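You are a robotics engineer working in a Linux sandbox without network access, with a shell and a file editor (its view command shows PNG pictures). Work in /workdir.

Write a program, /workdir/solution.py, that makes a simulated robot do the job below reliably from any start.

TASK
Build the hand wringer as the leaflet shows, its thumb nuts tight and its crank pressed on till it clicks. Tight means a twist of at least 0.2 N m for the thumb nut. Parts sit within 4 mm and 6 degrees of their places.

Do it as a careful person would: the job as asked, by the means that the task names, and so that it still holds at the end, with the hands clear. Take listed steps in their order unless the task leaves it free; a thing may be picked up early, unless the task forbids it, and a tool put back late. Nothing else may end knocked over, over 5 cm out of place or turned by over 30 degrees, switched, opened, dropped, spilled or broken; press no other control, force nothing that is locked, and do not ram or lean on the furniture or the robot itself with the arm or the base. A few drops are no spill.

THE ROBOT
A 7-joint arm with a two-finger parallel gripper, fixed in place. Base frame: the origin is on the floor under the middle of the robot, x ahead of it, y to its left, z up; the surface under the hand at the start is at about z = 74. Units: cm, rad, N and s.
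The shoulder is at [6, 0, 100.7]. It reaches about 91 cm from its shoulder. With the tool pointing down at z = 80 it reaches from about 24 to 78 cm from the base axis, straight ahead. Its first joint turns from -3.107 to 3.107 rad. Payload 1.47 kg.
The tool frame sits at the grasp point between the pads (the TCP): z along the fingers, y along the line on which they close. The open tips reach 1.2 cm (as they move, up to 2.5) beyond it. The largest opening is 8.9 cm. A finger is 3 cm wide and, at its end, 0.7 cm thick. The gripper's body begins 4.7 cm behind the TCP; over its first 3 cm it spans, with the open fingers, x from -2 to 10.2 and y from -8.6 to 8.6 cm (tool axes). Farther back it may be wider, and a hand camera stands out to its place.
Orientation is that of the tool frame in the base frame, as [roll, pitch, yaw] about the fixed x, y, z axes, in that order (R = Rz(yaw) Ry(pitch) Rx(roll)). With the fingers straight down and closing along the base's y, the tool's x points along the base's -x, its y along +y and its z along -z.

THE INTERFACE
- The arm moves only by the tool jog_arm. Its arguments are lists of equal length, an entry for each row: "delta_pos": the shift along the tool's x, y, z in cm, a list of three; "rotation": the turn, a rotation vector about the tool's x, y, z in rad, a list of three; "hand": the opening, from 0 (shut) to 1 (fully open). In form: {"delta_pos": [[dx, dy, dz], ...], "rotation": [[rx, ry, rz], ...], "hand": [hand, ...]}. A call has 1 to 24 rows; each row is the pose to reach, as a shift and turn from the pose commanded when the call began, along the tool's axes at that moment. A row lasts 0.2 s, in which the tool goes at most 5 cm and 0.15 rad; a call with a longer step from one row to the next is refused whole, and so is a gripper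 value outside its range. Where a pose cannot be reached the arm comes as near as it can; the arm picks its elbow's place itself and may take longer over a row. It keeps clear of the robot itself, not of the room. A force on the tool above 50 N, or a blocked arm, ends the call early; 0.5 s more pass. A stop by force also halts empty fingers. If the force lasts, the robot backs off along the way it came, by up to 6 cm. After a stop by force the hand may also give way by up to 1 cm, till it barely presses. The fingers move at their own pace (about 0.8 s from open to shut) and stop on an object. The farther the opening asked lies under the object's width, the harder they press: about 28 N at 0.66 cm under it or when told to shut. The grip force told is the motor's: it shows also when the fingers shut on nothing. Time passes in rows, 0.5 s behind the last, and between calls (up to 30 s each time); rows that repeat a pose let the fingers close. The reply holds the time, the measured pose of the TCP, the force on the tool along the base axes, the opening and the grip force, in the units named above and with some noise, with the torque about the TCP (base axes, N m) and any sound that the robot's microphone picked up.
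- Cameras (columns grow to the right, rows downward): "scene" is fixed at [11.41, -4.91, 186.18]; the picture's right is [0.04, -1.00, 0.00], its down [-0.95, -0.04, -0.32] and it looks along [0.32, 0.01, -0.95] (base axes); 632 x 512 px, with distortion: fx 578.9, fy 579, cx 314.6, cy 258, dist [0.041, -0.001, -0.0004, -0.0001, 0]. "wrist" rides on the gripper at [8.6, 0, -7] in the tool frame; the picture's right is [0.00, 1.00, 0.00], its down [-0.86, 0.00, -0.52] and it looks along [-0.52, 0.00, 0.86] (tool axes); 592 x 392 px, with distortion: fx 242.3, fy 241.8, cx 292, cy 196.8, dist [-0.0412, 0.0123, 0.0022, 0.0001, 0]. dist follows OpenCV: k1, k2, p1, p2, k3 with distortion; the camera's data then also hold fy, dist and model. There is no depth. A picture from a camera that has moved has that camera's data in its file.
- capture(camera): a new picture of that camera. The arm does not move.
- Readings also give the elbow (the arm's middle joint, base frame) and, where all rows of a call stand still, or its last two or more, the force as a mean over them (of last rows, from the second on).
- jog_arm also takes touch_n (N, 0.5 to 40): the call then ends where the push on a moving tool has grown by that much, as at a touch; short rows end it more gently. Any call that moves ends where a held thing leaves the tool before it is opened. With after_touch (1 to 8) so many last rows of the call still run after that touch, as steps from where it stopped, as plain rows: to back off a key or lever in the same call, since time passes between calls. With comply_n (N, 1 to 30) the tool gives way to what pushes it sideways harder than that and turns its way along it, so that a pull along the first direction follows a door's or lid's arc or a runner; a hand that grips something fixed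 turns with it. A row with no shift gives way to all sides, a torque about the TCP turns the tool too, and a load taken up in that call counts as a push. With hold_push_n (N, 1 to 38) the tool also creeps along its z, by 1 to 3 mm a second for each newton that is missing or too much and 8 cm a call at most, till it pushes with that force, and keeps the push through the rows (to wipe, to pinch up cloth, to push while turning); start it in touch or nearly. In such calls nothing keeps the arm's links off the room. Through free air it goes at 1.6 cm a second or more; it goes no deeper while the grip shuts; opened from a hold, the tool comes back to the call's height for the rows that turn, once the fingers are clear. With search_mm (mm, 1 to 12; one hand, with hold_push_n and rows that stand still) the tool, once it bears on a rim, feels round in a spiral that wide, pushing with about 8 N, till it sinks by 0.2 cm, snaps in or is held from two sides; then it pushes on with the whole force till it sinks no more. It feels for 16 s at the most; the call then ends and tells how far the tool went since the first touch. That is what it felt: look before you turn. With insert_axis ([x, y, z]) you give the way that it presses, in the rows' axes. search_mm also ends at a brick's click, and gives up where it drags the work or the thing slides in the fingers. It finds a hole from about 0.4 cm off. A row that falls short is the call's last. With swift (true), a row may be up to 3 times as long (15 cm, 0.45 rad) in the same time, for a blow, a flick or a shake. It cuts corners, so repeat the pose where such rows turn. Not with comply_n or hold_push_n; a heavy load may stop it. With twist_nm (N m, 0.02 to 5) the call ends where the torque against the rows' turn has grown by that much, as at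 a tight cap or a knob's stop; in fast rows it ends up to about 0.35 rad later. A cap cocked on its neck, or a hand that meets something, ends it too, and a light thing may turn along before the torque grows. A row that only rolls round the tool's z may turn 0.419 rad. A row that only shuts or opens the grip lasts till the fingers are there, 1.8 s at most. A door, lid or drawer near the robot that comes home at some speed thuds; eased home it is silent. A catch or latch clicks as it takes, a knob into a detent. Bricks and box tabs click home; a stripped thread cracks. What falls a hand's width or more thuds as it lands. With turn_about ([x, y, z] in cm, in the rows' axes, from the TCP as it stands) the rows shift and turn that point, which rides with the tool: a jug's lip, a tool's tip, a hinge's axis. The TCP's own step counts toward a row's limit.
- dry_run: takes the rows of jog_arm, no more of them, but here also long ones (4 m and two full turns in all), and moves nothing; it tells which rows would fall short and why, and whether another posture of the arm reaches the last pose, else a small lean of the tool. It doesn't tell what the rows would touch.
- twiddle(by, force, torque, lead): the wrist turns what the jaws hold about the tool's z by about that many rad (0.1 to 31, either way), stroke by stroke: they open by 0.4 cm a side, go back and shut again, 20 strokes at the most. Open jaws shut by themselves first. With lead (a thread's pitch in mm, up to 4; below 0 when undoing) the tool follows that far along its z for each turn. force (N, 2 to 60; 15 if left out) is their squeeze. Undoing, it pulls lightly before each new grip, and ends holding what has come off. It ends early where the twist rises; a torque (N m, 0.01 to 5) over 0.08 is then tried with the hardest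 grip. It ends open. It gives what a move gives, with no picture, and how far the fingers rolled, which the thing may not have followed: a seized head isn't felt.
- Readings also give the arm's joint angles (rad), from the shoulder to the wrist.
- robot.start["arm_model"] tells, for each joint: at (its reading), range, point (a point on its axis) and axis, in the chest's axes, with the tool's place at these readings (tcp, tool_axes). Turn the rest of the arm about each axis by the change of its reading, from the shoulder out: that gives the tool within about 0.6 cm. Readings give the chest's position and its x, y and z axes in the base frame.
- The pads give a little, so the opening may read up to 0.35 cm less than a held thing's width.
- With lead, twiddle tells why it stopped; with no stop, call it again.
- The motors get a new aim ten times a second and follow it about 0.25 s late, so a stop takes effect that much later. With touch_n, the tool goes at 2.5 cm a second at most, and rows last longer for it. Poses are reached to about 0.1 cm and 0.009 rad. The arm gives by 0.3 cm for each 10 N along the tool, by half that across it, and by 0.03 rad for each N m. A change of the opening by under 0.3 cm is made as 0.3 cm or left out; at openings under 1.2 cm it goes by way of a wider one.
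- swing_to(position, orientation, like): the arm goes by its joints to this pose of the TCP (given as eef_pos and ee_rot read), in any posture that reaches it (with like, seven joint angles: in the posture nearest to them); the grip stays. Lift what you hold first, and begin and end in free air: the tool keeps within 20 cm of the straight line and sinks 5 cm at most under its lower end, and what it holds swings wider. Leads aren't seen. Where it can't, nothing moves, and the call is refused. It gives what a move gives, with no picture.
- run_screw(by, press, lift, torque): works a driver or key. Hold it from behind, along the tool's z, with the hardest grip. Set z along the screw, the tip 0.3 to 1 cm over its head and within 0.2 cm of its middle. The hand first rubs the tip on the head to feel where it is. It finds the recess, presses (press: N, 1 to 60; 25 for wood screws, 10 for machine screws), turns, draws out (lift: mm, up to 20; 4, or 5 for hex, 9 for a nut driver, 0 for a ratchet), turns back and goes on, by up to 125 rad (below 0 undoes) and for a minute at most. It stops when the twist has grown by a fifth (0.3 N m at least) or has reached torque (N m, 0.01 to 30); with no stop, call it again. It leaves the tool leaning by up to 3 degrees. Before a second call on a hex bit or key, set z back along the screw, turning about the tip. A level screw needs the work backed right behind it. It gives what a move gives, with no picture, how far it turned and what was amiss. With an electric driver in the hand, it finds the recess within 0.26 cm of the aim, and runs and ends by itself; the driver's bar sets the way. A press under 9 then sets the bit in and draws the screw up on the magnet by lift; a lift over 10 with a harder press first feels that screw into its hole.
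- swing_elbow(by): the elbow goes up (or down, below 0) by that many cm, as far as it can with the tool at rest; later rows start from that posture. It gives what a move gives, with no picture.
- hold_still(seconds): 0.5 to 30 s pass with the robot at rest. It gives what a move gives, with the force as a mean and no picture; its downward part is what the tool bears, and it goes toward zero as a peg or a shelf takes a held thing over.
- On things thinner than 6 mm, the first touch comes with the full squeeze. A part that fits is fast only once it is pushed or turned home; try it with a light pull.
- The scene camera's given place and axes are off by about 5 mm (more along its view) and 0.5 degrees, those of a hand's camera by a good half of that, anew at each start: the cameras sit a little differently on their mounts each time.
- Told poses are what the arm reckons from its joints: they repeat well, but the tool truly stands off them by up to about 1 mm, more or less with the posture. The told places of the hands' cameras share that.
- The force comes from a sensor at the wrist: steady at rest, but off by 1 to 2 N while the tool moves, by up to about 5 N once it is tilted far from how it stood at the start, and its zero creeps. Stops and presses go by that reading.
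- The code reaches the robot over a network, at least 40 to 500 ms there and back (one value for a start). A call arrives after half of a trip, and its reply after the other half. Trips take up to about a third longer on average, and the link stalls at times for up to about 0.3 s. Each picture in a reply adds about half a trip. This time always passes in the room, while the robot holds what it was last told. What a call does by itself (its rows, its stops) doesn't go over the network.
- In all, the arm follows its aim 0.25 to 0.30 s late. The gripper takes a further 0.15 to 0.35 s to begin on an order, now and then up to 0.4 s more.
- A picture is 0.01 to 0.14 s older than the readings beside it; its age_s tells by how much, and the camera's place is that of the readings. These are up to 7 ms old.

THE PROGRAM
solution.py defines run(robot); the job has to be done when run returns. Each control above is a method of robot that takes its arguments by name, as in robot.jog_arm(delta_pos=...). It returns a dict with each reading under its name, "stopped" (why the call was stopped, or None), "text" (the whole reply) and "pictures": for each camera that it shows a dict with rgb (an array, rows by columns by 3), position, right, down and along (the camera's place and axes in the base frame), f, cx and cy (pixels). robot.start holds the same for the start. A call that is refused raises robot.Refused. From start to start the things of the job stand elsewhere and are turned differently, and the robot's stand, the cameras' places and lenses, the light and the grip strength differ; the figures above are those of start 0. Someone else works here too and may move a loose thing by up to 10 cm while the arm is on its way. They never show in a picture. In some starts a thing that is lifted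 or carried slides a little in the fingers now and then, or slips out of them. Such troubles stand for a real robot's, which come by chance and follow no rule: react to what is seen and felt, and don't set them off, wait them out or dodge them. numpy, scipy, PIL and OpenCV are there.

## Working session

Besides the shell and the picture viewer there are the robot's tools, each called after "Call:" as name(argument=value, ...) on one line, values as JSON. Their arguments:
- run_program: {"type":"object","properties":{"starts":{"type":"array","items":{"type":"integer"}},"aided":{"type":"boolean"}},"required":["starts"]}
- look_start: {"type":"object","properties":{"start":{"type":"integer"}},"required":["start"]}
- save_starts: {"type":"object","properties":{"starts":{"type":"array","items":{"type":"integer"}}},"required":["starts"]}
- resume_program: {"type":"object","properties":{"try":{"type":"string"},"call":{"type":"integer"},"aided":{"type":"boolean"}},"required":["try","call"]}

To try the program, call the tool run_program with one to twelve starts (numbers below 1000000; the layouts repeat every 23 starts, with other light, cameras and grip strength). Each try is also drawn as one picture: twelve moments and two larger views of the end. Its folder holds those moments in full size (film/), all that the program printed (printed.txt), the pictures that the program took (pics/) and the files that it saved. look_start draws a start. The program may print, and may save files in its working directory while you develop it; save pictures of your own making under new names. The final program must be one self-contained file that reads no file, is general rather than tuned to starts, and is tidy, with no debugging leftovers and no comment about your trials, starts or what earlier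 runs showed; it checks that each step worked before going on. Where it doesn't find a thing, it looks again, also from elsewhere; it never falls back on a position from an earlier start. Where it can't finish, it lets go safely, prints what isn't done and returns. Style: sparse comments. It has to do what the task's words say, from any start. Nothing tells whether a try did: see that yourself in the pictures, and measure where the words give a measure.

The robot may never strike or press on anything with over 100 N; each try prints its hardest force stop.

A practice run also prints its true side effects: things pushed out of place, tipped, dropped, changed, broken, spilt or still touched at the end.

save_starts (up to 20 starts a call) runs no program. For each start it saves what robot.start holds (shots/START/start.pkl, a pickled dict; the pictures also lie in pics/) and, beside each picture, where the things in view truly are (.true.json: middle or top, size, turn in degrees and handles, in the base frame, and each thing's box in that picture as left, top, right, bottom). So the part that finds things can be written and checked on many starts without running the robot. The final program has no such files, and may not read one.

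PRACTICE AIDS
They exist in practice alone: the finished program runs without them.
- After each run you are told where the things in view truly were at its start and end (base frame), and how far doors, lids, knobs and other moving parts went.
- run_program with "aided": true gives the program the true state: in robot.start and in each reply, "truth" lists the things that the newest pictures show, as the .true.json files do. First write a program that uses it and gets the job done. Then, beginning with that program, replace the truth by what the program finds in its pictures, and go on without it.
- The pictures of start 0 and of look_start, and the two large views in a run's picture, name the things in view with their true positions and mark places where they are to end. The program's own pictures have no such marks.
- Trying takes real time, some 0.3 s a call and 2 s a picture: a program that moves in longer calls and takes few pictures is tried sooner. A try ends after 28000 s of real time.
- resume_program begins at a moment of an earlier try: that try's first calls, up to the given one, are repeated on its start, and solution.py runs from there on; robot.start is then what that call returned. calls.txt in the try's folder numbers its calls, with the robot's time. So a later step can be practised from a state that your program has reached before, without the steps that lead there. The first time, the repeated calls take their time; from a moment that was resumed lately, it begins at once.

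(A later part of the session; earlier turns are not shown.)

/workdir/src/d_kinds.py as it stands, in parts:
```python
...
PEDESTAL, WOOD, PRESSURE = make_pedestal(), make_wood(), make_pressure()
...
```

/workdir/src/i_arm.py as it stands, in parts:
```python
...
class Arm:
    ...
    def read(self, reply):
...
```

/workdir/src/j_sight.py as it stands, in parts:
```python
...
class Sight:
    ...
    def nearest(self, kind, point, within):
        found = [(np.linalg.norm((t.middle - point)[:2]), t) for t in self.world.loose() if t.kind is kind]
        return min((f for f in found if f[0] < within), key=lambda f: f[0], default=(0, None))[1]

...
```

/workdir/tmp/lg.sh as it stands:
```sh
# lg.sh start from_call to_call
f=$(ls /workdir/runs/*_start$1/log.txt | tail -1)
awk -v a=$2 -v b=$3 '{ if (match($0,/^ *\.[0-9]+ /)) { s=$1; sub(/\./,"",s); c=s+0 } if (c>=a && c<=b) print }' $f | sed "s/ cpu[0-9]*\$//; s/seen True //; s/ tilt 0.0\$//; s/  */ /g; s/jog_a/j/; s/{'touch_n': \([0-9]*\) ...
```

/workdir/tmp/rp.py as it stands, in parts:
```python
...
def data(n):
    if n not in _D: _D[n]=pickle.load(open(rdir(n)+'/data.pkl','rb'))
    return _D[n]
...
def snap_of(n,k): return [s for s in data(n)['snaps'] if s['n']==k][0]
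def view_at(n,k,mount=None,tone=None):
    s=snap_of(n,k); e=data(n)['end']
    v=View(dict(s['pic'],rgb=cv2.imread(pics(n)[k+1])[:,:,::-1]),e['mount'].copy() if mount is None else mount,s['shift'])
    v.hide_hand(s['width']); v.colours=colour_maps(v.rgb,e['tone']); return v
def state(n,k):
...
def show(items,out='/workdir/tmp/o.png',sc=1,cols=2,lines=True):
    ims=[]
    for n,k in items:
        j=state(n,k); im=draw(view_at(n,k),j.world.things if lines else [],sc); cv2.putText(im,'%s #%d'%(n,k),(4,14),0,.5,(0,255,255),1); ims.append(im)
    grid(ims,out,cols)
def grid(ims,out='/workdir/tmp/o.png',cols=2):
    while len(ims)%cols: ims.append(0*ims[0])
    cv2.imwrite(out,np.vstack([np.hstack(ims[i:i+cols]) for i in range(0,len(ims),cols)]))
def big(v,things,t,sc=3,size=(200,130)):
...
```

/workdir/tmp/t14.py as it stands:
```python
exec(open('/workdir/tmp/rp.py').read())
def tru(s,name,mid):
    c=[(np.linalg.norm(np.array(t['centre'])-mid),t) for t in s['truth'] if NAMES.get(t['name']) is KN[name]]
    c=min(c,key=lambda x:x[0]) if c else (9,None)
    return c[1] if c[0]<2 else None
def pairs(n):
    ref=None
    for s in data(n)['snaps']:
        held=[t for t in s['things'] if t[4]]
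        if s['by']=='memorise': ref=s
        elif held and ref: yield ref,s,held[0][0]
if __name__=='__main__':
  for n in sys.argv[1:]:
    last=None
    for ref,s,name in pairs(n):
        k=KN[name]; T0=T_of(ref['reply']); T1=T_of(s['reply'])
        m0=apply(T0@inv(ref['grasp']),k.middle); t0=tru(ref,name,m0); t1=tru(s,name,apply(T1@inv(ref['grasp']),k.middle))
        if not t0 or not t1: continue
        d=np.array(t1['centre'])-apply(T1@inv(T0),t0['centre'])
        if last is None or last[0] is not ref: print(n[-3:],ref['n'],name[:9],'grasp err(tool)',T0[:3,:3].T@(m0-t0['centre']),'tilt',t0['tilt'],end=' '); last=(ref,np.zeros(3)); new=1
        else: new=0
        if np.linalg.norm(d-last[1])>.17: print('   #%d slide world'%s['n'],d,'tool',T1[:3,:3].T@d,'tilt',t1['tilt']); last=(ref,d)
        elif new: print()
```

```bash
cd /workdir; export OMP_NUM_THREADS=1 OPENBLAS_NUM_THREADS=1; cat tmp/dev.py | head -40; cat > tmp/t31.py <<'E'
exec(open('/workdir/tmp/rp.py').read())
np.set_printoptions(precision=2,suppress=True)
j=state(257,62); t=j.sight.nearest(PRESSURE,np.array([71,19.4,76]),3)
ims=[big(view_at(257,k),j.world.things,t,sc=3,size=(200,130)) for k in (60,61,62,63)]
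grid(ims)
print([s for s in snap_of(257,62)['truth'] if 'pressure b' in s['name']])
E
python3 tmp/t31.py
```

```text
import glob,json,pickle,sys,re,time,os
MODS=sorted(glob.glob('/workdir/src/*.py'))
for _m in MODS: exec(compile(open(_m).read(),_m,'exec'))
np.set_printoptions(precision=2,suppress=True,linewidth=170)
RUNS=sorted(glob.glob('/workdir/runs/01[56]_start*'),key=lambda d:int(d.split('start')[1]))
def rundir(n): return [d for d in RUNS if d.endswith('start%d'%n)][0]
def T_of(r): return pose(r['eef_pos'], Rotation.from_euler('xyz', r['ee_rot']).as_matrix())
def load(d):
    D=pickle.load(open(d+'/data.pkl','rb')); fs=sorted(glob.glob(d+'/pics/*_wrist.png'))[1:]
    shift=np.array(D['start']['wrist']['position'])-apply(T_of(D['start']),CAMERA); mount=np.eye(4); views=[]
    for r,f in zip(D['rec'],fs):
        v=View(dict(r['pic'],rgb=cv2.imread(f)[:,:,::-1]),mount,shift); v.tag=r['tag']; v.w=r['w']; v.hide_hand(r['w'])
        views.append(v)
    return D,views,mount
NAMES={'wringer bed':BED,'drip pan':PAN,'pedestal block':PEDESTAL,'wooden block':WOOD,'pressure block':PRESSURE,'drive roller':DRIVE,'idle roller':IDLE,'wringer bridge':BRIDGE,'pressure spring':SPRING,'thumb nut':NUT}
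def draw(v,things,sc=2,others=None):
    im=cv2.resize(v.rgb[:,:,::-1].astype(np.uint8),None,fx=sc,fy=sc,interpolation=cv2.INTER_CUBIC)
    cs,_=cv2.findContours(cv2.resize(v.free.astype(np.uint8),None,fx=sc,fy=sc),cv2.RETR_LIST,cv2.CHAIN_APPROX_NONE); cv2.drawContours(im,cs,-1,(255,255,0),1)
    for t in things:
        p,_=t.kind.edges(apply(inv(t.T),v.eye)); X=apply(t.T,p); ok=apply(inv(v.T),X)[:,2]>2
        for o in things: ok&=o.entry(X,v.eye-X,-.06)>1
        for u in v.project(X[ok]): cv2.circle(im,tuple(int(x) for x in (u+.5)*sc-.5),1 if sc>2 else 0,(255,0,255) if t.kind.colours[0]!='red' else (255,255,0),-1)
    return im
def prep(n):
    d=rundir(n); D,views,mount=load(d); tone=table_tone(views[:5])
    for v in views: v.colours=colour_maps(v.rgb,tone)
    return d,D,views,mount
def truth_err(D,t):
    c=[(np.linalg.norm(np.array(s['centre'])-t.middle),s) for s in D['seen'] if NAMES.get(s['name']) is t.kind]
    return min(c,key=lambda x:x[0]) if c else (9,None)
def tilt(t): return math.degrees(math.acos(np.clip(t.T[2,2],-1,1)))
KN={k.name:k for k in PARTS+SCENERY+[BED]}
def finger_view(views):
    v=copy.copy(views[0]); v.rgb=np.sort([x.rgb for x in views],axis=0)[-2]; v.free=np.ones_like(v.free); return v
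def crop(v,things,t,sc=4,size=(130,95),at=None):
    im=draw(v,things,sc); u=v.project(t.middle if at is None else apply(t.T,at))*sc
    return cv2.getRectSubPix(im,(size[0]*sc,size[1]*sc),tuple(map(float,u)))
[{'name': 'pressure block', 'centre': [71.1, 19.4, 76.3], 'size': [2.2, 8.2, 3.6], 'yaw': 28.0, 'tilt': 7, 'foot_top_z': [74.0, 78.6]}, {'name': 'pressure block', 'centre': [34.6, 53.0, 87.0], 'size': [2.2, 8.2, 3.6], 'yaw': -132.0, 'tilt': 0, 'foot_top_z': [85.2, 88.8]}]
```

View /workdir/tmp/o.png

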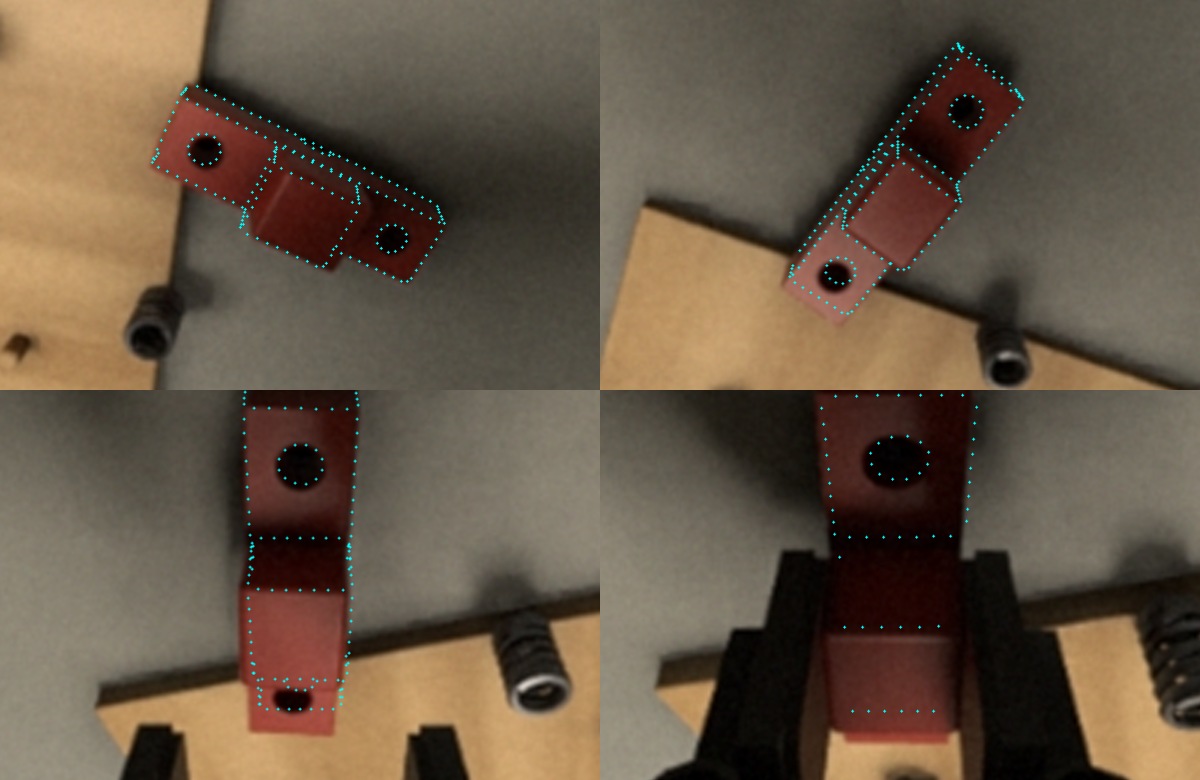

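```bash
cd /workdir; F='look |plan|confirm|memorise|check_load|track_bed|lower|set_down|check_seat|!!'; bash tmp/lg.sh 260 246 345 150 | grep -E "$F" | grep -v 'look at' | head -42; echo; bash tmp/lg.sh 264 77 200 150 | grep -E "$F" | grep -v 'look at' | head -70
```

```text
 look pressure block [68.94 10.86 75.94] yaw 50.7 tilt 0.0 s0.39 terr [-0.16 0.06 -0.36] tilt 7.0
 plan 0.5+0.4 w2.1/3.5/3.5 l12/12 p[0. 0. 2.3] drop 0.4
 confirm True s0.49 d[ 0.05 -0.02 0.21] a[-0.08 0.34 0.6 ] terr [-0.11 0.04 -0.15] tilt 7.0
 memorise d[ 0.01 -0.01 0.01] a[-0.01 -0.47 -0.12] terr [-0.24 0.24 -0.2 ] tilt 7.0
 check_load True s0.47 d[-0.01 0.01 0.04] a[-0.01 -0.11 0.06] terr [-0.35 -0.12 -0.26] tilt 7.0
 track_bed True s0.62 d[-0.02 0.01 -0.01] a[ 0. 0. -0.05]
 lower False left [0.05 0.02 3.92]
 check_load True s0.49 d[-0.03 -0. 0.02] a[ 0.02 -0.27 -0.05] terr [-0.35 -0.13 -0.21] tilt 6.0
 track_bed True s0.52 d[-0.07 0.05 -0.02] a[-0. 0. 0.]
 lower False left [-0.05 0.01 5.76]
 check_load True s0.49 d[0. 0. 0.] a[-0. 0.12 0.03] terr [-0.35 -0.13 -0.22] tilt 5.0
 track_bed True s0.55 d[-0.02 -0.03 0. ] a[-0. -0. 0.02]
 lower False left [-0.02 0.03 5.72]
 check_load True s0.51 d[-0. 0. 0.] a[0. 0.16 0.01] terr [-0.32 -0.08 -0.31] tilt 5.0
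 track_bed True s0.56 d[-0.02 -0.01 -0.01] a[0. 0. 0.07]
 lower False left [-0.18 0.31 5.89]
 check_load True s0.51 d[0.01 0. 0.01] a[0.01 0.67 0.02] terr [-0.32 -0.13 -0.26] tilt 4.0
 track_bed True s0.59 d[-0.01 -0.01 0. ] a[ 0. -0. 0.09]
 lower False left [-0.06 0.24 5.75]
 check_load True s0.48 d[-0. 0. -0.] a[ 0.01 -0.06 0.01] terr [-0.37 -0.08 -0.23] tilt 4.0
 track_bed True s0.61 d[-0.01 -0.01 -0.01] a[0. 0. 0.08]
 lower False left [0.18 0.82 5.8 ]
 !! mount Trouble the pressure block does not go on
 > set_down
 check_load True s0.49 d[ 0.04 0. -0.03] a[0.02 2.06 0.11] terr [-0.3 0.03 -0.31] tilt 4.0
 look pressure block [54.41 23.19 76.91] yaw 115.2 tilt 0.2 s0.64 terr [-0.09 0.09 0.21]
 plan 0.4+0.4 w2.1/3.5/3.5 l12/12 p[0. 0. 2.3] drop 0.4
 confirm True s0.67 d[-0.01 0.01 0.01] a[-0.28 -0.81 0.07] terr [-0.11 0.1 0.22]
 memorise d[0. 0.01 0. ] a[ 0.03 -0.13 0.07] terr [-0.29 -0.06 0.22]
 check_load True s0.55 d[-0.02 0. -0.05] a[ 0.02 -1.26 -0.14] terr [-0.36 -0.11 0.26] tilt 1.0
 track_bed True s0.56 d[-0.02 -0. 0. ] a[0. 0. 0.18]
 lower False left [ 0.01 -0.02 4.77]
 check_load True s0.55 d[-0.03 -0. 0.05] a[ 0.03 -0.01 -0.06] terr [-0.32 -0.08 0.22]
 track_bed True s0.62 d[-0.01 -0.02 0.01] a[ 0. -0. 0.11]
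 lower True left [-0. -0.04 0.2 ]

 look pedestal block [ 33.86 -20.72 77.42] yaw 70.4 tilt 0.0 s0.68 terr [0.06 0.08 0.02]
 plan 1.1+0.6 w2.2/3.6/3.6 l30/30 p[ 0. -2.6 4.2] drop 0.0
 confirm True s0.68 d[ 0. -0.01 0.01] a[-0. 0.14 -0.14] terr [0.06 0.07 0.03]
 memorise d[ 0.02 0.01 -0. ] a[-0.04 0.02 -0.22] terr [0.07 0.09 0.1 ]
 check_load True s0.57 d[-0.75 0. 1.14] a[ 0.05 12.56 -0.06] terr [ 0.03 1.39 -0.26] tilt 4.0
 track_bed True s0.61 d[ 0.01 -0.12 0.03] a[ 0. -0. 0.05]
 check_load True s0.58 d[-0.01 0.01 0.01] a[ 0. 0.02 -0.16] terr [ 0.03 1.42 -0.02] tilt 8.0
 track_bed True s0.55 d[0.01 0.03 0.06] a[ 0. -0. 0.07]
 lower False left [ 0.01 0. 15.22]
 check_load True s0.57 d[-0. 0.01 0.01] a[-0.01 -0.02 -0.13] terr [ 0.09 1.51 -0.01] tilt 9.0
 track_bed True s0.55 d[ 0.01 -0.01 -0.01] a[-0. -0. -0.01]
 lower False left [-0.01 0.02 15.21]
 check_load True s0.58 d[ 0. 0. -0.01] a[-0.12 0.03 -0.1 ] terr [0.05 1.46 0.02] tilt 8.0
 track_bed True s0.56 d[-0.02 -0.01 0. ] a[-0. -0. 0.01]
 lower False left [ 0.02 0.07 15.21]
 check_load True s0.58 d[-0.01 0. 0. ] a[-0.09 0. -0.05] terr [ 0.04 1.42 -0.01] tilt 8.0
 track_bed True s0.55 d[ 0.02 0. -0. ] a[-0. -0. 0.04]
 lower False left [ 0.04 0.05 15.19]
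 check_load True s0.57 d[-0.01 0. 0.01] a[-0.07 -0.01 -0.07] terr [0. 1.49 0.01] tilt 8.0
 track_bed True s0.57 d[-0.01 0.01 -0.01] a[-0. -0. -0.03]
 lower False left [ 0.23 0.71 15.36]
 check_load True s0.57 d[-0.01 0. 0. ] a[-0.07 -0. -0.1 ] terr [0.07 1.53 0.04] tilt 8.0
 track_bed True s0.58 d[-0.01 0. 0.02] a[-0. -0. 0.01]
 lower False left [ 0.26 -0.3 15.28]
 !! mount Trouble the pedestal block does not go on
 > set_down
 check_load True s0.57 d[ 0.01 -0. -0.01] a[-0.14 -0.02 -0.05] terr [ 1.42 0.22 -0.02] tilt 8.0
 look pedestal block [46.65 53.09 77.46] yaw 95.5 tilt 0.2 s0.79 terr [0.05 0.09 0.06]
 plan 1.5+0.6 w2.2/3.6/3.6 l30/30 p[0. 2.6 3.6] drop 0.0
 confirm True s0.79 d[-0.01 -0.02 -0.04] a[ 0.18 -0.07 0.21] terr [0.04 0.07 0.02]
 memorise d[ 0.05 -0.01 -0.04] a[ 0.1 0.13 -0. ] terr [-0.02 0.12 0.06]
 check_load True s0.61 d[ 0.68 -0.01 -0.12] a[ 0.01 11.21 -0.12] terr [ 0.07 -0.49 -0.03] tilt 3.0
 track_bed True s0.68 d[ 0.02 -0.04 -0.02] a[-0. -0. -0.08]
 check_load True s0.65 d[ 0.01 -0.01 -0. ] a[ 0. 0.03 -0.09] terr [ 0.02 -0.54 -0.06] tilt 8.0
 track_bed True s0.61 d[-0. 0.02 0.02] a[ 0. -0. 0.05]
 lower False left [ 0.05 -0.03 15.36]
 check_load True s0.65 d[ 0. -0. 0.] a[ 0.02 0. -0.01] terr [ 0.07 -0.52 -0.05] tilt 8.0
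 track_bed True s0.63 d[-0.02 0.01 -0.02] a[ 0. -0. 0.01]
 lower False left [-0.02 0.06 15.38]
 check_load True s0.65 d[-0. -0. 0.] a[ 0.06 -0. 0.01] terr [ 0.01 -0.53 -0.05] tilt 8.0
 track_bed True s0.62 d[ 0.01 0.01 -0. ] a[ 0. -0. 0.01]
 lower False left [ 0.07 0.01 15.39]
 check_load True s0.64 d[ 0. -0. -0.] a[ 0.01 -0.01 -0.01] terr [ 0.01 -0.5 -0.08] tilt 8.0
 track_bed True s0.59 d[-0.01 -0. -0. ] a[ 0. -0. 0.02]
 lower False left [ 0.04 0.03 15.38]
 check_load True s0.64 d[-0. -0. 0.] a[ 0.03 -0. -0.01] terr [ 0.06 -0.5 -0.08] tilt 8.0
 track_bed True s0.52 d[0. 0.01 0.02] a[ 0. -0. 0.03]
 lower False left [ 0.04 0.06 15.37]
 check_load True s0.64 d[-0. -0. 0.] a[0.04 0.02 0.03] terr [ 0.09 -0.48 -0.11] tilt 8.0
 track_bed True s0.62 d[ 0.01 -0.02 -0.01] a[-0. -0. -0.02]
 lower False left [ 0.12 0.11 15.37]
 !! mount Trouble the pedestal block does not go on
 > set_down
```

```bash
cd /workdir; grep -E 'memorise|survey|^ *look [a-z]+ ' runs/021_start260/log.txt | grep -v 'look at' | sed 's/ cpu.*//; s/  */ /g' | cut -c1-130 | head -40; grep -E 'check_seat' runs/021_start260/log.txt | sed 's/ cpu.*//; s/  */ /g' | cut -c1-130
```

```text
survey mount [-0.07 -0.2 -0.79] [ 0.2 -0.3 -0.03]
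 look drip pan [15.07 75.32 75.68] yaw 45.0 tilt 0.0 s0.76 terr [-0.13 0.02 -0.02] tilt 0.0
 memorise d[-0. -0. -0.04] a[ 0.02 -0.11 -0.09] terr [-0.22 0.01 -0.05] tilt 0.0
 look pedestal block [57.33 13.34 77.57] yaw 46.9 tilt 0.0 s0.64 terr [-0.07 0.04 0.17] tilt 0.0
 memorise d[ 0. -0.01 0. ] a[ 0.06 0.66 -0.01] terr [-0.22 0.17 0.2 ] tilt 0.0
 look pedestal block [64.88 42.28 77.67] yaw -99.5 tilt 0.1 s0.64 terr [-0.12 0.08 0.27] tilt 0.0
 memorise d[-0.02 0. 0.01] a[ 0.03 -0.31 0.07] terr [-0.08 -0.03 0.3 ] tilt 0.0
 look pedestal block [48.53 22.11 77.5 ] yaw 43.0 tilt 0.1 s0.68 terr [-0.07 0.01 0.1 ] tilt 0.0
 memorise d[ 0.05 -0.01 0.02] a[ 0.02 -0.44 0.16] terr [-0.17 0.15 0.11] tilt 0.0
 look drive roller [24.82 65.81 76.98] yaw 45.2 tilt 0.1 s0.55 terr [-0.08 0.01 0.08] tilt 90.0
 memorise d[ 0.03 -0.01 0.07] a[-0. -0.39 -0.14] terr [-0.27 -0.05 0.08] tilt 90.0
 look wooden block [61.2 17.24 77.11] yaw 47.0 tilt 0.1 s0.72 terr [-0.1 0.04 0.21] tilt 0.0
 memorise d[ 0.06 -0. 0.04] a[ 0.09 -0.06 -0.01] terr [-0.13 0.05 0.07] tilt 1.0
 look wooden block [52.42 26.01 77.11] yaw 43.0 tilt 0.1 s0.69 terr [-0.08 0.01 0.21] tilt 0.0
 memorise d[-0.04 0.01 0.06] a[-0.09 0.06 -0.11] terr [-0.06 0.06 0.09] tilt 0.0
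 look idle roller [19.72 70.63 76.93] yaw 45.1 tilt 0.0 s0.53 terr [-0.18 0.03 0.03] tilt 90.0
 memorise d[ 0.01 0.01 -0.02] a[ 0.02 0.31 -0.1 ] terr [-0.28 -0. -0.01] tilt 90.0
 look pressure block [65.07 21.13 76.83] yaw 47.1 tilt 0.0 s0.65 terr [-0.13 0.03 0.13] tilt 0.0
 memorise d[ 0.03 -0.01 0.02] a[ 0.01 0.09 -0.06] terr [-0.11 0.12 0.16] tilt 0.0
 look pressure block [68.94 10.86 75.94] yaw 50.7 tilt 0.0 s0.39 terr [-0.16 0.06 -0.36] tilt 7.0
 memorise d[ 0.01 -0.01 0.01] a[-0.01 -0.47 -0.12] terr [-0.24 0.24 -0.2 ] tilt 7.0
 look pressure block [54.41 23.19 76.91] yaw 115.2 tilt 0.2 s0.64 terr [-0.09 0.09 0.21] tilt 0.0
 memorise d[0. 0.01 0. ] a[ 0.03 -0.13 0.07] terr [-0.29 -0.06 0.22] tilt 0.0
 look spring [77.81 27.23 76.07] yaw -0.0 tilt 0.0 s0.54 terr [-0.09 0.03 -0.03] tilt 0.0
 memorise d[0.04 0. 0.04] a[ 0. -0.33 0. ] terr [-0.12 0.12 -0. ] tilt 0.0
 look spring [62.28 31.66 76.09] yaw 0.0 tilt 0.0 s0.49 terr [-0.12 0.06 -0.01] tilt 0.0
 memorise d[-0.01 0. -0.02] a[-0.01 0.91 -0. ] terr [-0.25 0.23 0.12] tilt 0.0
 look spring [65.69 25.73 76.16] yaw -0.0 tilt 0.0 s0.51 terr [-0.11 0.03 0.06] tilt 0.0
 memorise d[0.04 0. 0.05] a[ 0. 0.22 -0. ] terr [-0.22 0.03 0.07] tilt 0.0
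 look spring [54.13 10.55 75.23] yaw 0.0 tilt 0.0 s0.50 terr [-0.17 0.05 0.03] tilt 0.0
 memorise d[ 0.01 -0. 0.01] a[ 0.01 -0.32 -0. ] terr [-0.23 0. 0.11] tilt 0.0
 look bridge [ 9.4 80.99 76.37] yaw 45.1 tilt 0.1 s0.74 terr [-0.1 -0.01 0.17] tilt 0.0
 look bridge [ 9.4 80.99 76.35] yaw 45.1 tilt 0.0 s0.75 terr [-0.1 -0.01 0.15] tilt 0.0
 look bridge [ 9.41 80.99 76.36] yaw 45.0 tilt 0.0 s0.76 terr [-0.09 -0.01 0.16] tilt 0.0
 look bridge [ 9.43 80.98 76.33] yaw 45.0 tilt 0.0 s0.72 terr [-0.07 -0.02 0.13] tilt 0.0
 look bridge [ 9.41 80.99 76.37] yaw 45.1 tilt 0.0 s0.75 terr [-0.09 -0.01 0.17] tilt 0.0
 look bridge [ 9.41 80.99 76.37] yaw 45.1 tilt 0.0 s0.76 terr [-0.09 -0.01 0.17] tilt 0.0
 look bridge [ 9.39 80.99 76.37] yaw 45.0 tilt 0.1 s0.74 terr [-0.11 -0.01 0.17] tilt 0.0
 look bridge [ 9.38 80.99 76.36] yaw 45.0 tilt 0.1 s0.74 terr [-0.12 -0.01 0.16] tilt 0.0
 check_seat True seen True s0.84 d[-0.05 0. 0.11] a[-0.21 -0.07 -0.19] terr [-0.04 0.06 0.01] tilt 0.0
 check_seat True seen True s0.73 d[-0.08 -0.04 0.15] a[-0.24 -0.07 0.34] terr [-0.09 0.1 0.01] tilt 0.0
 check_seat True seen True s0.71 d[0.15 0.02 0.23] a[ 0.28 0.05 -0.27] terr [-0.17 -0. -0.05] tilt 0.0
 check_seat True seen True s0.82 d[-0.1 0.06 -0.05] a[-0.28 -0.21 0.2 ] terr [ 0.01 -0.12 0.02] tilt 90.0
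 check_seat True seen True s0.75 d[-0.05 -0.05 0.14] a[-0.23 -1.1 0.18] terr [-0. 0.02 0.05] tilt 0.0
 check_seat True seen True s0.69 d[-0.11 -0.04 0.11] a[ 1.27 -0.43 -0.22] terr [-0.05 0.1 0.08] tilt 0.0
 check_seat True seen True s0.71 d[-0.09 0.06 0.05] a[ 0.53 0.39 -0. ] terr [-0.01 -0.08 0.09] tilt 90.0
 check_seat True seen True s0.62 d[0.06 0.06 0.3 ] a[ 0.66 0.8 -0.68] terr [-0.14 0.05 0.04] tilt 0.0
 check_seat True seen True s0.67 d[0.05 0.11 0.31] a[ 0.16 -0.19 -0.04] terr [-0.14 -0.05 -0.01] tilt 0.0
 check_seat True seen True s0.26 d[-0.09 -0.06 -0.09] a[-3.26 1.7 -0.03] terr [-0.03 -0.05 -0.09] tilt 0.0
 check_seat True seen True s0.46 d[-0.09 -0.01 0.03] a[-0.03 0.33 -0. ] terr [-0.15 -0.07 -0.04] tilt 0.0
 check_seat True seen True s0.43 d[-0.05 -0.02 0.04] a[ 0.05 -2.17 -0.01] terr [-0.08 -0.07 0. ] tilt 0.0
 check_seat True seen True s0.58 d[-0.04 0.01 0.07] a[ 0.78 -1.09 0. ] terr [ 0.05 0.07 -0.08] tilt 0.0
```

```bash
cd /workdir; export OMP_NUM_THREADS=1 OPENBLAS_NUM_THREADS=1; bash tmp/lg.sh 264 77 100 150 | grep -E 'snap|swing|memorise|check_load|plan'; cat tmp/t19.py
```

```text
 .79 swing t152 [33.11 -20.74 95.39] F [0.3 0.2 -0.6] [-0.04 0.04 0.01] w 8.84 
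 snap #26
 .82 swing t156 [33.74 -19.91 89.4] F [0.0 -0.6 -0.5] [0.07 0.0 0.02] w 8.84 
 snap #27
 plan 1.1+0.6 w2.2/3.6/3.6 l30/30 p[ 0. -2.6 4.2] drop 0.0
 .85 swing t170 [37.49 -21.99 86.39] F [0.9 0.1 -0.4] [-0.01 0.16 0.05] w 3.6 
 snap #28
 snap #29
 memorise d[ 0.02 0.01 -0. ] a[-0.04 0.02 -0.22] terr [0.07 0.09 0.1 ]
 .93 swing t182 [53.23 3.54 101.3] F [-0.6 0.4 -3.4] [0.01 -0.09 -0.02] w 2.24 
 snap #30
 check_load True s0.57 d[-0.75 0. 1.14] a[ 0.05 12.56 -0.06] terr [ 0.03 1.39 -0.26] tilt 4.0
 snap #31
 check_load True s0.58 d[-0.01 0.01 0.01] a[ 0. 0.02 -0.16] terr [ 0.03 1.42 -0.02] tilt 8.0
__name__='x'
exec(open('/workdir/tmp/t14.py').read())
def agree(t,v):
    m=match(v,t,[],1.5)
    return 0 if not m else (m.strength**2/(m.strength**2+100)*np.exp(-(m.offset/.9)**2)).sum()/len(t.kind.points)
def held(R,sx,sz,sr):
    axes=np.kron(np.eye(2),R); return axes@np.diag(1/np.array([sx,.02,sz,.005,sr,.005])**2)@axes.T
def track(kind,T,view):
    R=view.tool[:3,:3]; none=np.zeros(3)
    steady,slid=Thing(kind,T),Thing(kind,T)
    for half in (1.0,.25):
        leap(slid,[view],[],lattice((np.r_[R[:,0],none],half,17),(np.r_[R[:,2],none],half,17),(np.r_[none,R[:,1]],half*min(.4,1.5/kind.radius),13)),34*half,.5+half)
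    for g in (steady,slid): refine(g,[view],[],held(R,.1,.2,.03),(3,2,1.5,1.5)); g.score=agree(g,view)
    return steady,slid
for n in sys.argv[1:]:
    seen=set()
    for ref,s,name in pairs(n):
        k=KN[name]; v0,v1=view_at(n,ref['n']),view_at(n,s['n'])
        t=Thing(k,v0.tool@inv(ref['grasp'])); lk=likeness(v0,t)
        m0=t.middle; T1=v1.tool@inv(ref['grasp']); m1=apply(T1,k.middle); t0=tru(ref,name,m0); t1=tru(s,name,m1); R=v1.tool[:3,:3]
        d=R.T@(np.array(t1['centre'])-apply(v1.tool@inv(v0.tool),t0['centre'])) if t0 and t1 else np.full(3,np.nan)
        key=(ref['n'],np.linalg.norm(d)>.17)
        if key in seen: continue
        seen.add(key)
        a,b=track(lk,T1,v1)
        f=lambda g:'%.2f %s %5.1f'%(g.score,(R.T@(g.middle-m1))[[0,2]],np.degrees(R[:,1]@rotvec(g.T[:3,:3]@T1[:3,:3].T)))
        print(n[-3:],s['n'],name[:8].ljust(8),len(lk.points),'true',d[[0,2]],'|',f(a),'|',f(b) if abs(a.score-b.score)>.02 else '')
```

```bash
cd /workdir; export OMP_NUM_THREADS=1 OPENBLAS_NUM_THREADS=1; cat > tmp/t31.py <<'E'
exec(open('/workdir/tmp/rp.py').read())
show([(264,28),(264,29),(264,30),(264,31)])
E
python3 tmp/t31.py; cat tmp/t14.py | head -20
```

```text
exec(open('/workdir/tmp/rp.py').read())
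def tru(s,name,mid):
    c=[(np.linalg.norm(np.array(t['centre'])-mid),t) for t in s['truth'] if NAMES.get(t['name']) is KN[name]]
    c=min(c,key=lambda x:x[0]) if c else (9,None)
    return c[1] if c[0]<2 else None
def pairs(n):
    ref=None
    for s in data(n)['snaps']:
        held=[t for t in s['things'] if t[4]]
        if s['by']=='memorise': ref=s
        elif held and ref: yield ref,s,held[0][0]
if __name__=='__main__':
  for n in sys.argv[1:]:
    last=None
    for ref,s,name in pairs(n):
        k=KN[name]; T0=T_of(ref['reply']); T1=T_of(s['reply'])
        m0=apply(T0@inv(ref['grasp']),k.middle); t0=tru(ref,name,m0); t1=tru(s,name,apply(T1@inv(ref['grasp']),k.middle))
        if not t0 or not t1: continue
        d=np.array(t1['centre'])-apply(T1@inv(T0),t0['centre'])
        if last is None or last[0] is not ref: print(n[-3:],ref['n'],name[:9],'grasp err(tool)',T0[:3,:3].T@(m0-t0['centre']),'tilt',t0['tilt'],end=' '); last=(ref,np.zeros(3)); new=1
```

View /workdir/tmp/o.png

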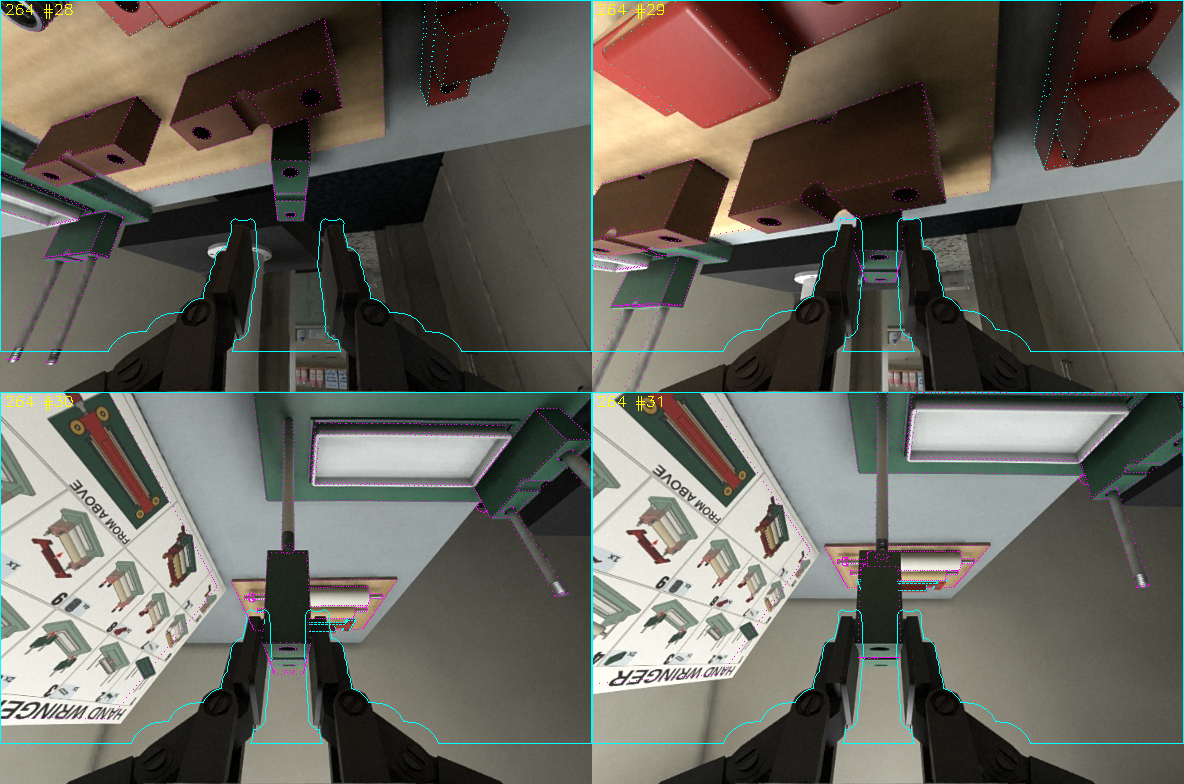

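```bash
cd /workdir; export OMP_NUM_THREADS=1 OPENBLAS_NUM_THREADS=1; bash tmp/lg.sh 264 130 160 150 | grep -E 'snap|memorise|check_load|plan' | head -20;  cat > tmp/t31.py <<'E'
exec(open('/workdir/tmp/rp.py').read())
ks=[s['n'] for s in data(264)['snaps'] if s['by']=='memorise' and s['todo']==17]
print(ks)
k=ks[1]
ims=[]
for kk in (k,k+1,k+2):
    j=state(264,kk); ims.append(big(view_at(264,kk),[j.arm.load],j.arm.load,sc=3,size=(130,200)))
grid(ims,cols=3)
E
python3 tmp/t31.py
```

```text
 snap #37
 check_load True s0.57 d[ 0.01 -0. -0.01] a[-0.14 -0.02 -0.05] terr [ 1.42 0.22 -0.02] tilt 8.0
 snap #38
 snap #39
 plan 1.5+0.6 w2.2/3.6/3.6 l30/30 p[0. 2.6 3.6] drop 0.0
 snap #40
 snap #41
 memorise d[ 0.05 -0.01 -0.04] a[ 0.1 0.13 -0. ] terr [-0.02 0.12 0.06]
[29, 41, 53]
```

View /workdir/tmp/o.png

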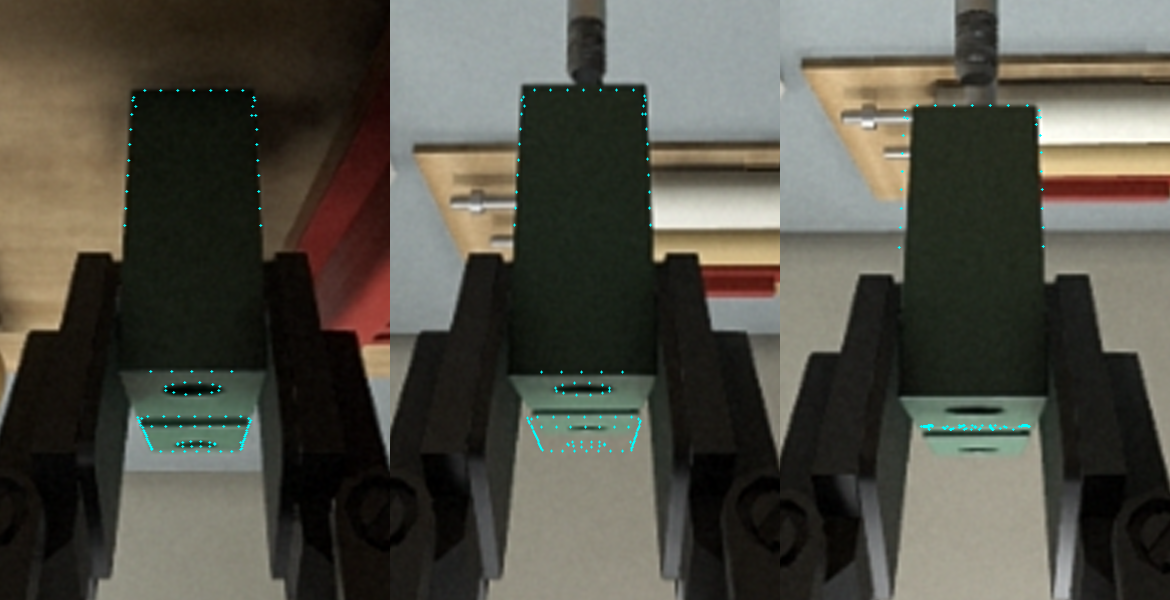

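```bash
cd /workdir; for k in 'drip' pedestal wooden pressure spring bridge thumb crank; do echo "== $k"; for f in runs/021*/log.txt; do awk -v k="$k" '/^STEP/{s=($2==k)} s&&/^ *plan/{sub(/ cpu.*/,""); $1="";$2=""; print}' $f; done | sed 's/  */ /g; s/-0\//0\//; s/\/-0 /\/0 /; s/-0\. /0. /g; s/\[ /[/' | sort | uniq -c | sort -rn | head -9; done
```

```text
== drip
      8  w5.6/6.3/7.0 l0/0 p[0. 0. 0.7] drop 0.0
      3  w5.6/6.3/7.0 l-12/-12 p[0. 0. 0.7] drop 0.0
      1  w5.6/7.0/7.0 l0/0 p[0. 0. 0.7] drop 0.0
      1  w5.6/6.3/7.0 l6/0 p[0. 0. 0.7] drop 0.0
      1  w5.6/6.3/7.0 l-30/-30 p[1.3 0. 1.4] drop 0.0
== pedestal
     17  w2.2/3.6/3.6 l30/30 p[0. -2.6 3.6] drop 0.0
      5  w2.2/3.6/3.6 l30/30 p[0. 2.6 3.6] drop 0.0
      1  w2.2/3.6/3.6 l45/45 p[0. 0. 3.6] drop 0.0
      1  w2.2/3.6/3.6 l30/30 p[0. -2.6 4.2] drop 0.0
      1  w2.2/3.6/3.6 l29/30 p[0. 2.6 3.6] drop 0.0
      1  w2.2/3.6/3.6 l26/30 p[0. 2.6 3.6] drop 0.0
      1  w2.2/3.6/3.6 l-30/-30 p[0. -2.6 2.5] drop 0.0
== wooden
     19  w2.2/3.6/3.6 l0/0 p[0. 0. 3.3] drop 0.0
      8  w8.2/8.9/8.9 l-12/-12 p[0.1 0. 1.4] drop 0.0
      8  
      7  w2.2/3.6/3.6 l-12/-12 p[0. 0. 2.] drop 1.5
      1  w8.2/8.9/8.9 l-30/60 p[0. 0. 2.] drop 0.0
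      1  w2.2/3.6/3.6 l9/0 p[0. 0. 3.3] drop 0.0
      1  w2.2/3.6/3.6 l8/0 p[0. 0. 3.3] drop 0.0
      1  w2.2/3.6/3.6 l7/0 p[0. 0. 3.3] drop 0.0
      1  w2.2/3.6/3.6 l12/12 p[0. 2.6 3.3] drop 0.0
== pressure
     19  w2.1/3.5/3.5 l12/12 p[0. 0. 2.3] drop 0.4
      1  w8.2/8.9/8.9 l-9/-12 p[0. 0. 1.] drop 0.0
      1  w2.1/3.5/3.5 l0/0 p[0. 0. 2.3] drop 0.4
      1  w2.1/3.5/3.5 l0/0 p[0. 0. 2.3] drop 0.0
      1  w2.1/3.5/3.5 l-12/-12 p[0. 0. 2.3] drop 0.4
== spring
     18  
      5  w1.5/2.9/2.9 l0/0 p[-0.5 0. 0.7] drop 0.0
      4  w1.5/2.9/2.9 l0/0 p[-0.4 0.4 0.7] drop 0.0
      3  w1.5/2.9/2.9 l0/0 p[0.5 -0.1 0.7] drop 0.0
      3  w1.5/2.9/2.9 l0/0 p[0.4 -0.4 0.7] drop 0.0
      3  w1.5/2.9/2.9 l0/0 p[-0.4 -0.4 0.7] drop 0.0
      2  w1.5/2.9/2.9 l0/0 p[0.1 -0.5 0.7] drop 0.0
      2  w1.5/2.9/2.9 l0/0 p[-0.5 0.1 0.7] drop 0.0
      2  w1.5/2.9/2.9 l0/0 p[-0.2 0.4 0.7] drop 0.0
== bridge
     16  
      6  w1.4/2.8/2.8 l0/0 p[0. 0. 1.5] drop 0.0
      2  w1.4/2.8/2.8 l30/30 p[0. 0. 1.9] drop 0.0
== thumb
     34  w2.6/4.0/4.0 l0/0 p[0. 0. 0.5] drop 0.0
      9  
      7  w2.6/4.0/4.0 l0/0 p[-0.4 0. 1. ] drop 0.0
      1  w2.6/4.0/4.0 l12/12 p[-0.3 0. 1.6] drop 0.0
      1  w2.6/4.0/4.0 l11/0 p[0. 0. 0.5] drop 0.0
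      1  w2.6/4.0/4.0 l0/0 p[0. 0. 1.] drop 0.0
      1  w2.6/4.0/4.0 l-2/0 p[0. 0. 1.] drop 0.0
== crank
     16  w6.7/8.1/8.1 l0/18 p[2.2 -0.7 -2.3] drop 0.0
      7  w6.7/8.1/8.1 l0/18 p[1.8 -0.7 -2.3] drop 0.0
      7  w6.7/8.1/8.1 l0/-19 p[2.2 -0.7 -2.3] drop 0.0
      2  w6.7/8.1/8.1 l12/12 p[2.1 -0.5 -2.3] drop 0.0
      2  w6.7/8.1/8.1 l-30/-30 p[2.1 -0.1 -2.3] drop 0.4
      2  
```

```bash
cd /workdir; bash tmp/lg.sh 257 505 545 260 | grep -vE 'snap|track_bed' | head -60 | cut -c1-330
```

```text
 .506 j 3 [0. 0. 0.] t1038 [32.37 54.95 99.32] F [0.2 -0.02 -0.63] [0.03 0.02 0.0] w 8.84 
 look at thumb nut [59.73 27.75 75.67] yaw -0.0 tilt 0.0 s0.72 terr [ 4.33 -1.85 -0.03]
 .507 swing t1041 [59.42 27.05 87.65] F [0.1 0.0 -0.5] [0.02 0.01 0.0] w 8.84 
 .509 swing t1043 [59.02 27.93 87.57] F [0.1 0.3 -0.3] [-0.03 0.01 0.0] w 8.84 
 look thumb nut [59.72 27.75 75.69] yaw 0.0 tilt 0.0 s0.70 terr [ 0.02 0.05 -0.01]
 plan 0.7+0.1 w2.6/4.0/4.0 l-0/0 p[0. 0. 0.5] drop 0.0
 > pick
 .511 j 3 [0. 0. 0.] t1048 [59.01 27.95 87.6] F [0.14 0.01 -0.36] [0.0 0.01 0.0] w 4.0 
 .512 j 5 [ 0.29 -0. 4.71] t1050 [59.68 27.8 82.95] F [0.0 -0.2 -0.5] [0.04 0.0 0.0] w 4.0 
 confirm True s0.67 d[0. 0. 0.02] a[ 0.15 -0.15 -0. ] terr [0.02 0.06 0.01]
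 .514 j 5 [-0. 0. 4.38] T5 t1052 [59.72 27.75 78.6] F [0.2 -0.1 -0.5] [0.02 0.04 0.0] w 4.0 
 .515 j 4 [-0. 0. 0.6] T5 t1054 [59.76 27.79 77.98] F [0.2 0.0 -0.3] [0.01 0.03 0.0] w 4.0 
 .516 j 3 [0. 0. 0.] t1056 [59.76 27.79 77.98] F [0.18 -0.01 -0.41] [0.04 0.02 0.01] w 2.6 
 memorise d[0.03 0. 0.02] a[ 0.01 0.83 -0. ] terr [0.05 0.01 0.01]
 .518 j 4 [ 0.02 -0.01 -5. ] t1057 [59.72 27.74 83.03] F [0.4 0.0 -1.0] [0.01 0.06 -0.02] w 2.6 
 > mount
 .519 j 6 [ 0.05 -0.03 -15. ] t1059 [59.7 27.8 98.01] F [0.4 -0.1 -1.4] [0.03 0.05 0.0] w 2.6 
 .520 swing t1062 [21.59 34.01 98.05] F [0.2 -0.1 -1.2] [0.03 0.03 0.0] w 2.6 
 .521 j 1 [0.05 0. 2.93] t1063 [21.49 33.97 95.05] F [0.2 0.0 -0.8] [0.02 0.03 0.0] w 2.6 
 check_load True s0.66 d[ 0.04 0. -0.05] a[-0.02 -0.12 0. ] terr [-33.9 4.39 17.12]
 > to [21.46 33.98 93.18]
 .523 j 3 [-0.04 -0.05 0.62] T5 t1064 [21.47 33.96 94.44] F [0.16 -0.1 -0.99] [0.03 0.03 0.0] w 2.6 
 .524 j 17 [0.01 0. 1. ] T3 t1066 [21.45 33.95 94.12] F [0.1 -0.2 -0.3] [0.03 0.03 0.0] w 2.6 row 8: TOUCH; the commanded pose now lies on the rows line as far along as the tool got
 .525 j 15 [-0.02 0.02 0.03] t1070 [21.49 33.82 94.1] F [-0.2 -6.0 1.0] [0.02 -0.02 0.04] w 2.6 
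 .526 j 5 [0. 0. 0.2] T3 t1072 [21.49 33.82 94.1] F [-0.1 -3.0 0.3] [-0.04 0.0 0.01] w 2.6 row 4: TOUCH; the commanded pose now lies on the rows line as far along as the tool got
 start_thread True left [ 0.03 -0.16 0.92]
 .527 j 3 [0. 0. 0.] t1073 [21.45 34.0 94.1] F [0.0 -0.97 -0.29] [0.02 0.01 -0.01] w 4.04 
 .528 j 13 [-0.02 0. 0. ] t1076 [21.45 33.95 94.12] F [0.1 -0.1 -0.3] [0.02 0.01 0.0] w 4.04 
 .529 twidd {by: 31 torque: 0.3 lead: 1.25} t1140 [21.49 33.86 93.9] F [-0.18 -0.06 -0.41] [0.0 0.03 0.0] w 4.04 (fingers rolled 18.5) (strokes 7)
 .530 twidd {by: 31 torque: 0.3 lead: 1.25} t1201 [21.41 33.92 93.78] F [0.11 0.12 0.45] [-0.05 0.03 -0.01] w 4.04 (fingers rolled 15.882) (strokes 6)
 .531 twidd {by: 31 torque: 0.3 lead: 1.25} t1225 [21.48 33.86 93.75] F [0.13 0.34 -0.27] [-0.02 0.0 -0.01] w 3.96 the twist at the wrist rose to the torque asked for (fingers rolled 1.92) (strokes 3)
 .532 twidd {by: 31 torque: 0.3 lead: 1.25} t1251 [21.41 33.84 93.78] F [0.18 0.2 -0.4] [-0.02 0.02 0.0] w 3.96 the twist at the wrist rose to the torque asked for (fingers rolled 2.129) (strokes 4)
 .533 twidd {by: 31 torque: 0.3 lead: 1.25} t1263 [21.41 33.85 93.78] F [0.23 0.24 -0.28] [-0.04 0.03 0.0] w 3.96 the twist at the wrist rose to the torque asked for (fingers rolled 0.017) (strokes 2)
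 !! tighten Lost the thumb nut slipped out of the fingers
 > recover
 .534 j 10 [ 0.03 -0.04 -4. ] t1266 [21.36 33.82 97.83] F [0.12 0.17 -0.29] [-0.05 0.01 -0.01] w 3.96 
 .535 j 3 [0. 0. 0.] t1268 [21.36 33.83 97.83] F [0.18 0.23 -0.35] [-0.04 0.03 0.0] w 8.88 
 > look_around thumb nut
 .536 j 7 [ 0.05 0.01 -0.67] t1270 [21.42 33.91 98.41] F [0.5 0.3 -0.3] [-0.03 0.07 0.02] w 8.88 
 .538 swing t1273 [21.53 33.83 98.52] F [0.3 0.4 -0.1] [-0.05 0.02 -0.03] w 8.88 
 .540 swing t1277 [25.66 23.0 95.46] F [0.4 0.4 -0.7] [0.02 0.07 0.04] w 8.88 
 look_around [(thum [48.8 36.9 75.7] np.float64(0.71)) (thum [55.4 29.6 75.7] np.float64(0.7))]
 > search 
 .542 j 2 [ 2.03 0. -2.21] t1279 [25.67 22.95 98.53] F [0.4 0.4 -0.9] [0.04 0.07 0.05] w 8.88 
 .544 swing t1281 [15.35 32.55 96.46] F [0.4 0.4 -0.7] [0.0 0.05 0.03] w 8.88 
```

```bash
cd /workdir; for f in runs/021*/log.txt; do echo -n "${f:14:3} "; grep -E '^ *tighten left|start_thread True' $f | sed 's/.*left \[//; s/\].*//' | awk '{printf "%s ", $3}'; echo; done; export OMP_NUM_THREADS=1; python3 - <<'E'
exec(open('/workdir/tmp/rp.py').read())
for s in data(257)['snaps']:
    if 490<s['call']<560: print(s['n'],s['call'],s['by'],[(t['name'][:7],t['centre'],t['tilt']) for t in s['truth'] if t['name'] in('wringer bridge',) or (t['name']=='thumb nut' and t['centre'][2]>85)])
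E
bash tmp/lg.sh 257 488 505 200 | grep -E 'twidd|tighten|check_seat|start_th'
```

```text
253 
254 0.92 0.3 0.96 0.11 0.87 0.52 0.75 -0.17 
255 0.81 0.01 0.69 0.07 0.71 0.25 0.73 0.08 
257 0.81 0.14 0.92 1.31 
258 0.87 0.17 0.91 0.21 0.8 0.17 0.83 0.23 
259 0.74 0.09 0.67 -0.03 0.81 0.16 0.77 0.01 
260 
261 0.8 -0.05 0.67 0.01 0.95 0.27 
262 0.67 -0.02 0.73 0.17 0.83 0.13 0.71 0.33 
264 
265 
268 0.72 -0.13 0.74 -0.06 0.93 0.23 0.87 0.24 
128 494 line_up [('wringer', [27.0, 44.4, 90.7], 0)]
129 505 <lambda> [('wringer', [26.9, 44.4, 90.7], 0)]
130 508 visit [('wringer', [26.9, 44.4, 90.7], 0)]
131 510 visit [('wringer', [26.9, 44.4, 90.7], 0)]
132 513 confirm [('wringer', [26.9, 44.4, 90.7], 0)]
133 517 memorise [('wringer', [26.9, 44.4, 90.7], 0)]
134 522 line_up [('wringer', [26.9, 44.4, 90.7], 0)]
135 537 visit [('wringer', [27.0, 44.4, 90.7], 0)]
136 539 visit [('wringer', [27.0, 44.4, 90.7], 0), ('thumb n', [21.4, 33.8, 91.0], 0)]
137 541 visit [('wringer', [27.0, 44.4, 90.7], 0)]
138 549 visit [('wringer', [27.0, 44.4, 90.7], 0)]
139 551 visit [('wringer', [27.0, 44.4, 90.7], 0)]
140 553 visit [('wringer', [27.0, 44.4, 90.7], 0)]
141 555 visit [('wringer', [27.0, 44.4, 90.7], 0)]
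142 557 visit [('wringer', [27.0, 44.4, 90.7], 0), ('thumb n', [21.4, 33.8, 91.0], 0)]
 start_thread True left [ 0.03 -0.15 0.81]
 .501 twidd {by: 31 torque: 0.3 lead: 1.25} t949 [32.4 54.94 93.7] F [0.25 -0.19 -0.35] [0.0 0.04 -0.01] w 4.04 (fingers rolled 18.5) (strokes 7)
 .502 twidd {by: 31 torque: 0.3 lead: 1.25} t1010 [32.39 54.92 93.42] F [0.17 -0.13 -0.48] [0.02 0.01 -0.01] w 3.96 (fingers rolled 15.708) (strokes 6)
 .503 twidd {by: 31 torque: 0.3 lead: 1.25} t1034 [32.41 54.93 93.35] F [0.25 -0.01 -0.61] [0.03 0.03 -0.01] w 3.96 the twist at the wrist rose to the torque asked for (fingers rolled 1.92) (strokes 3
 tighten left [-0.04 -0.11 0.14]
 check_seat True s0.65 d[ 0.06 -0.03 0.27] a[ 1.11 0.03 -0.01] terr [-16.31 18.22 15.2 ]
```

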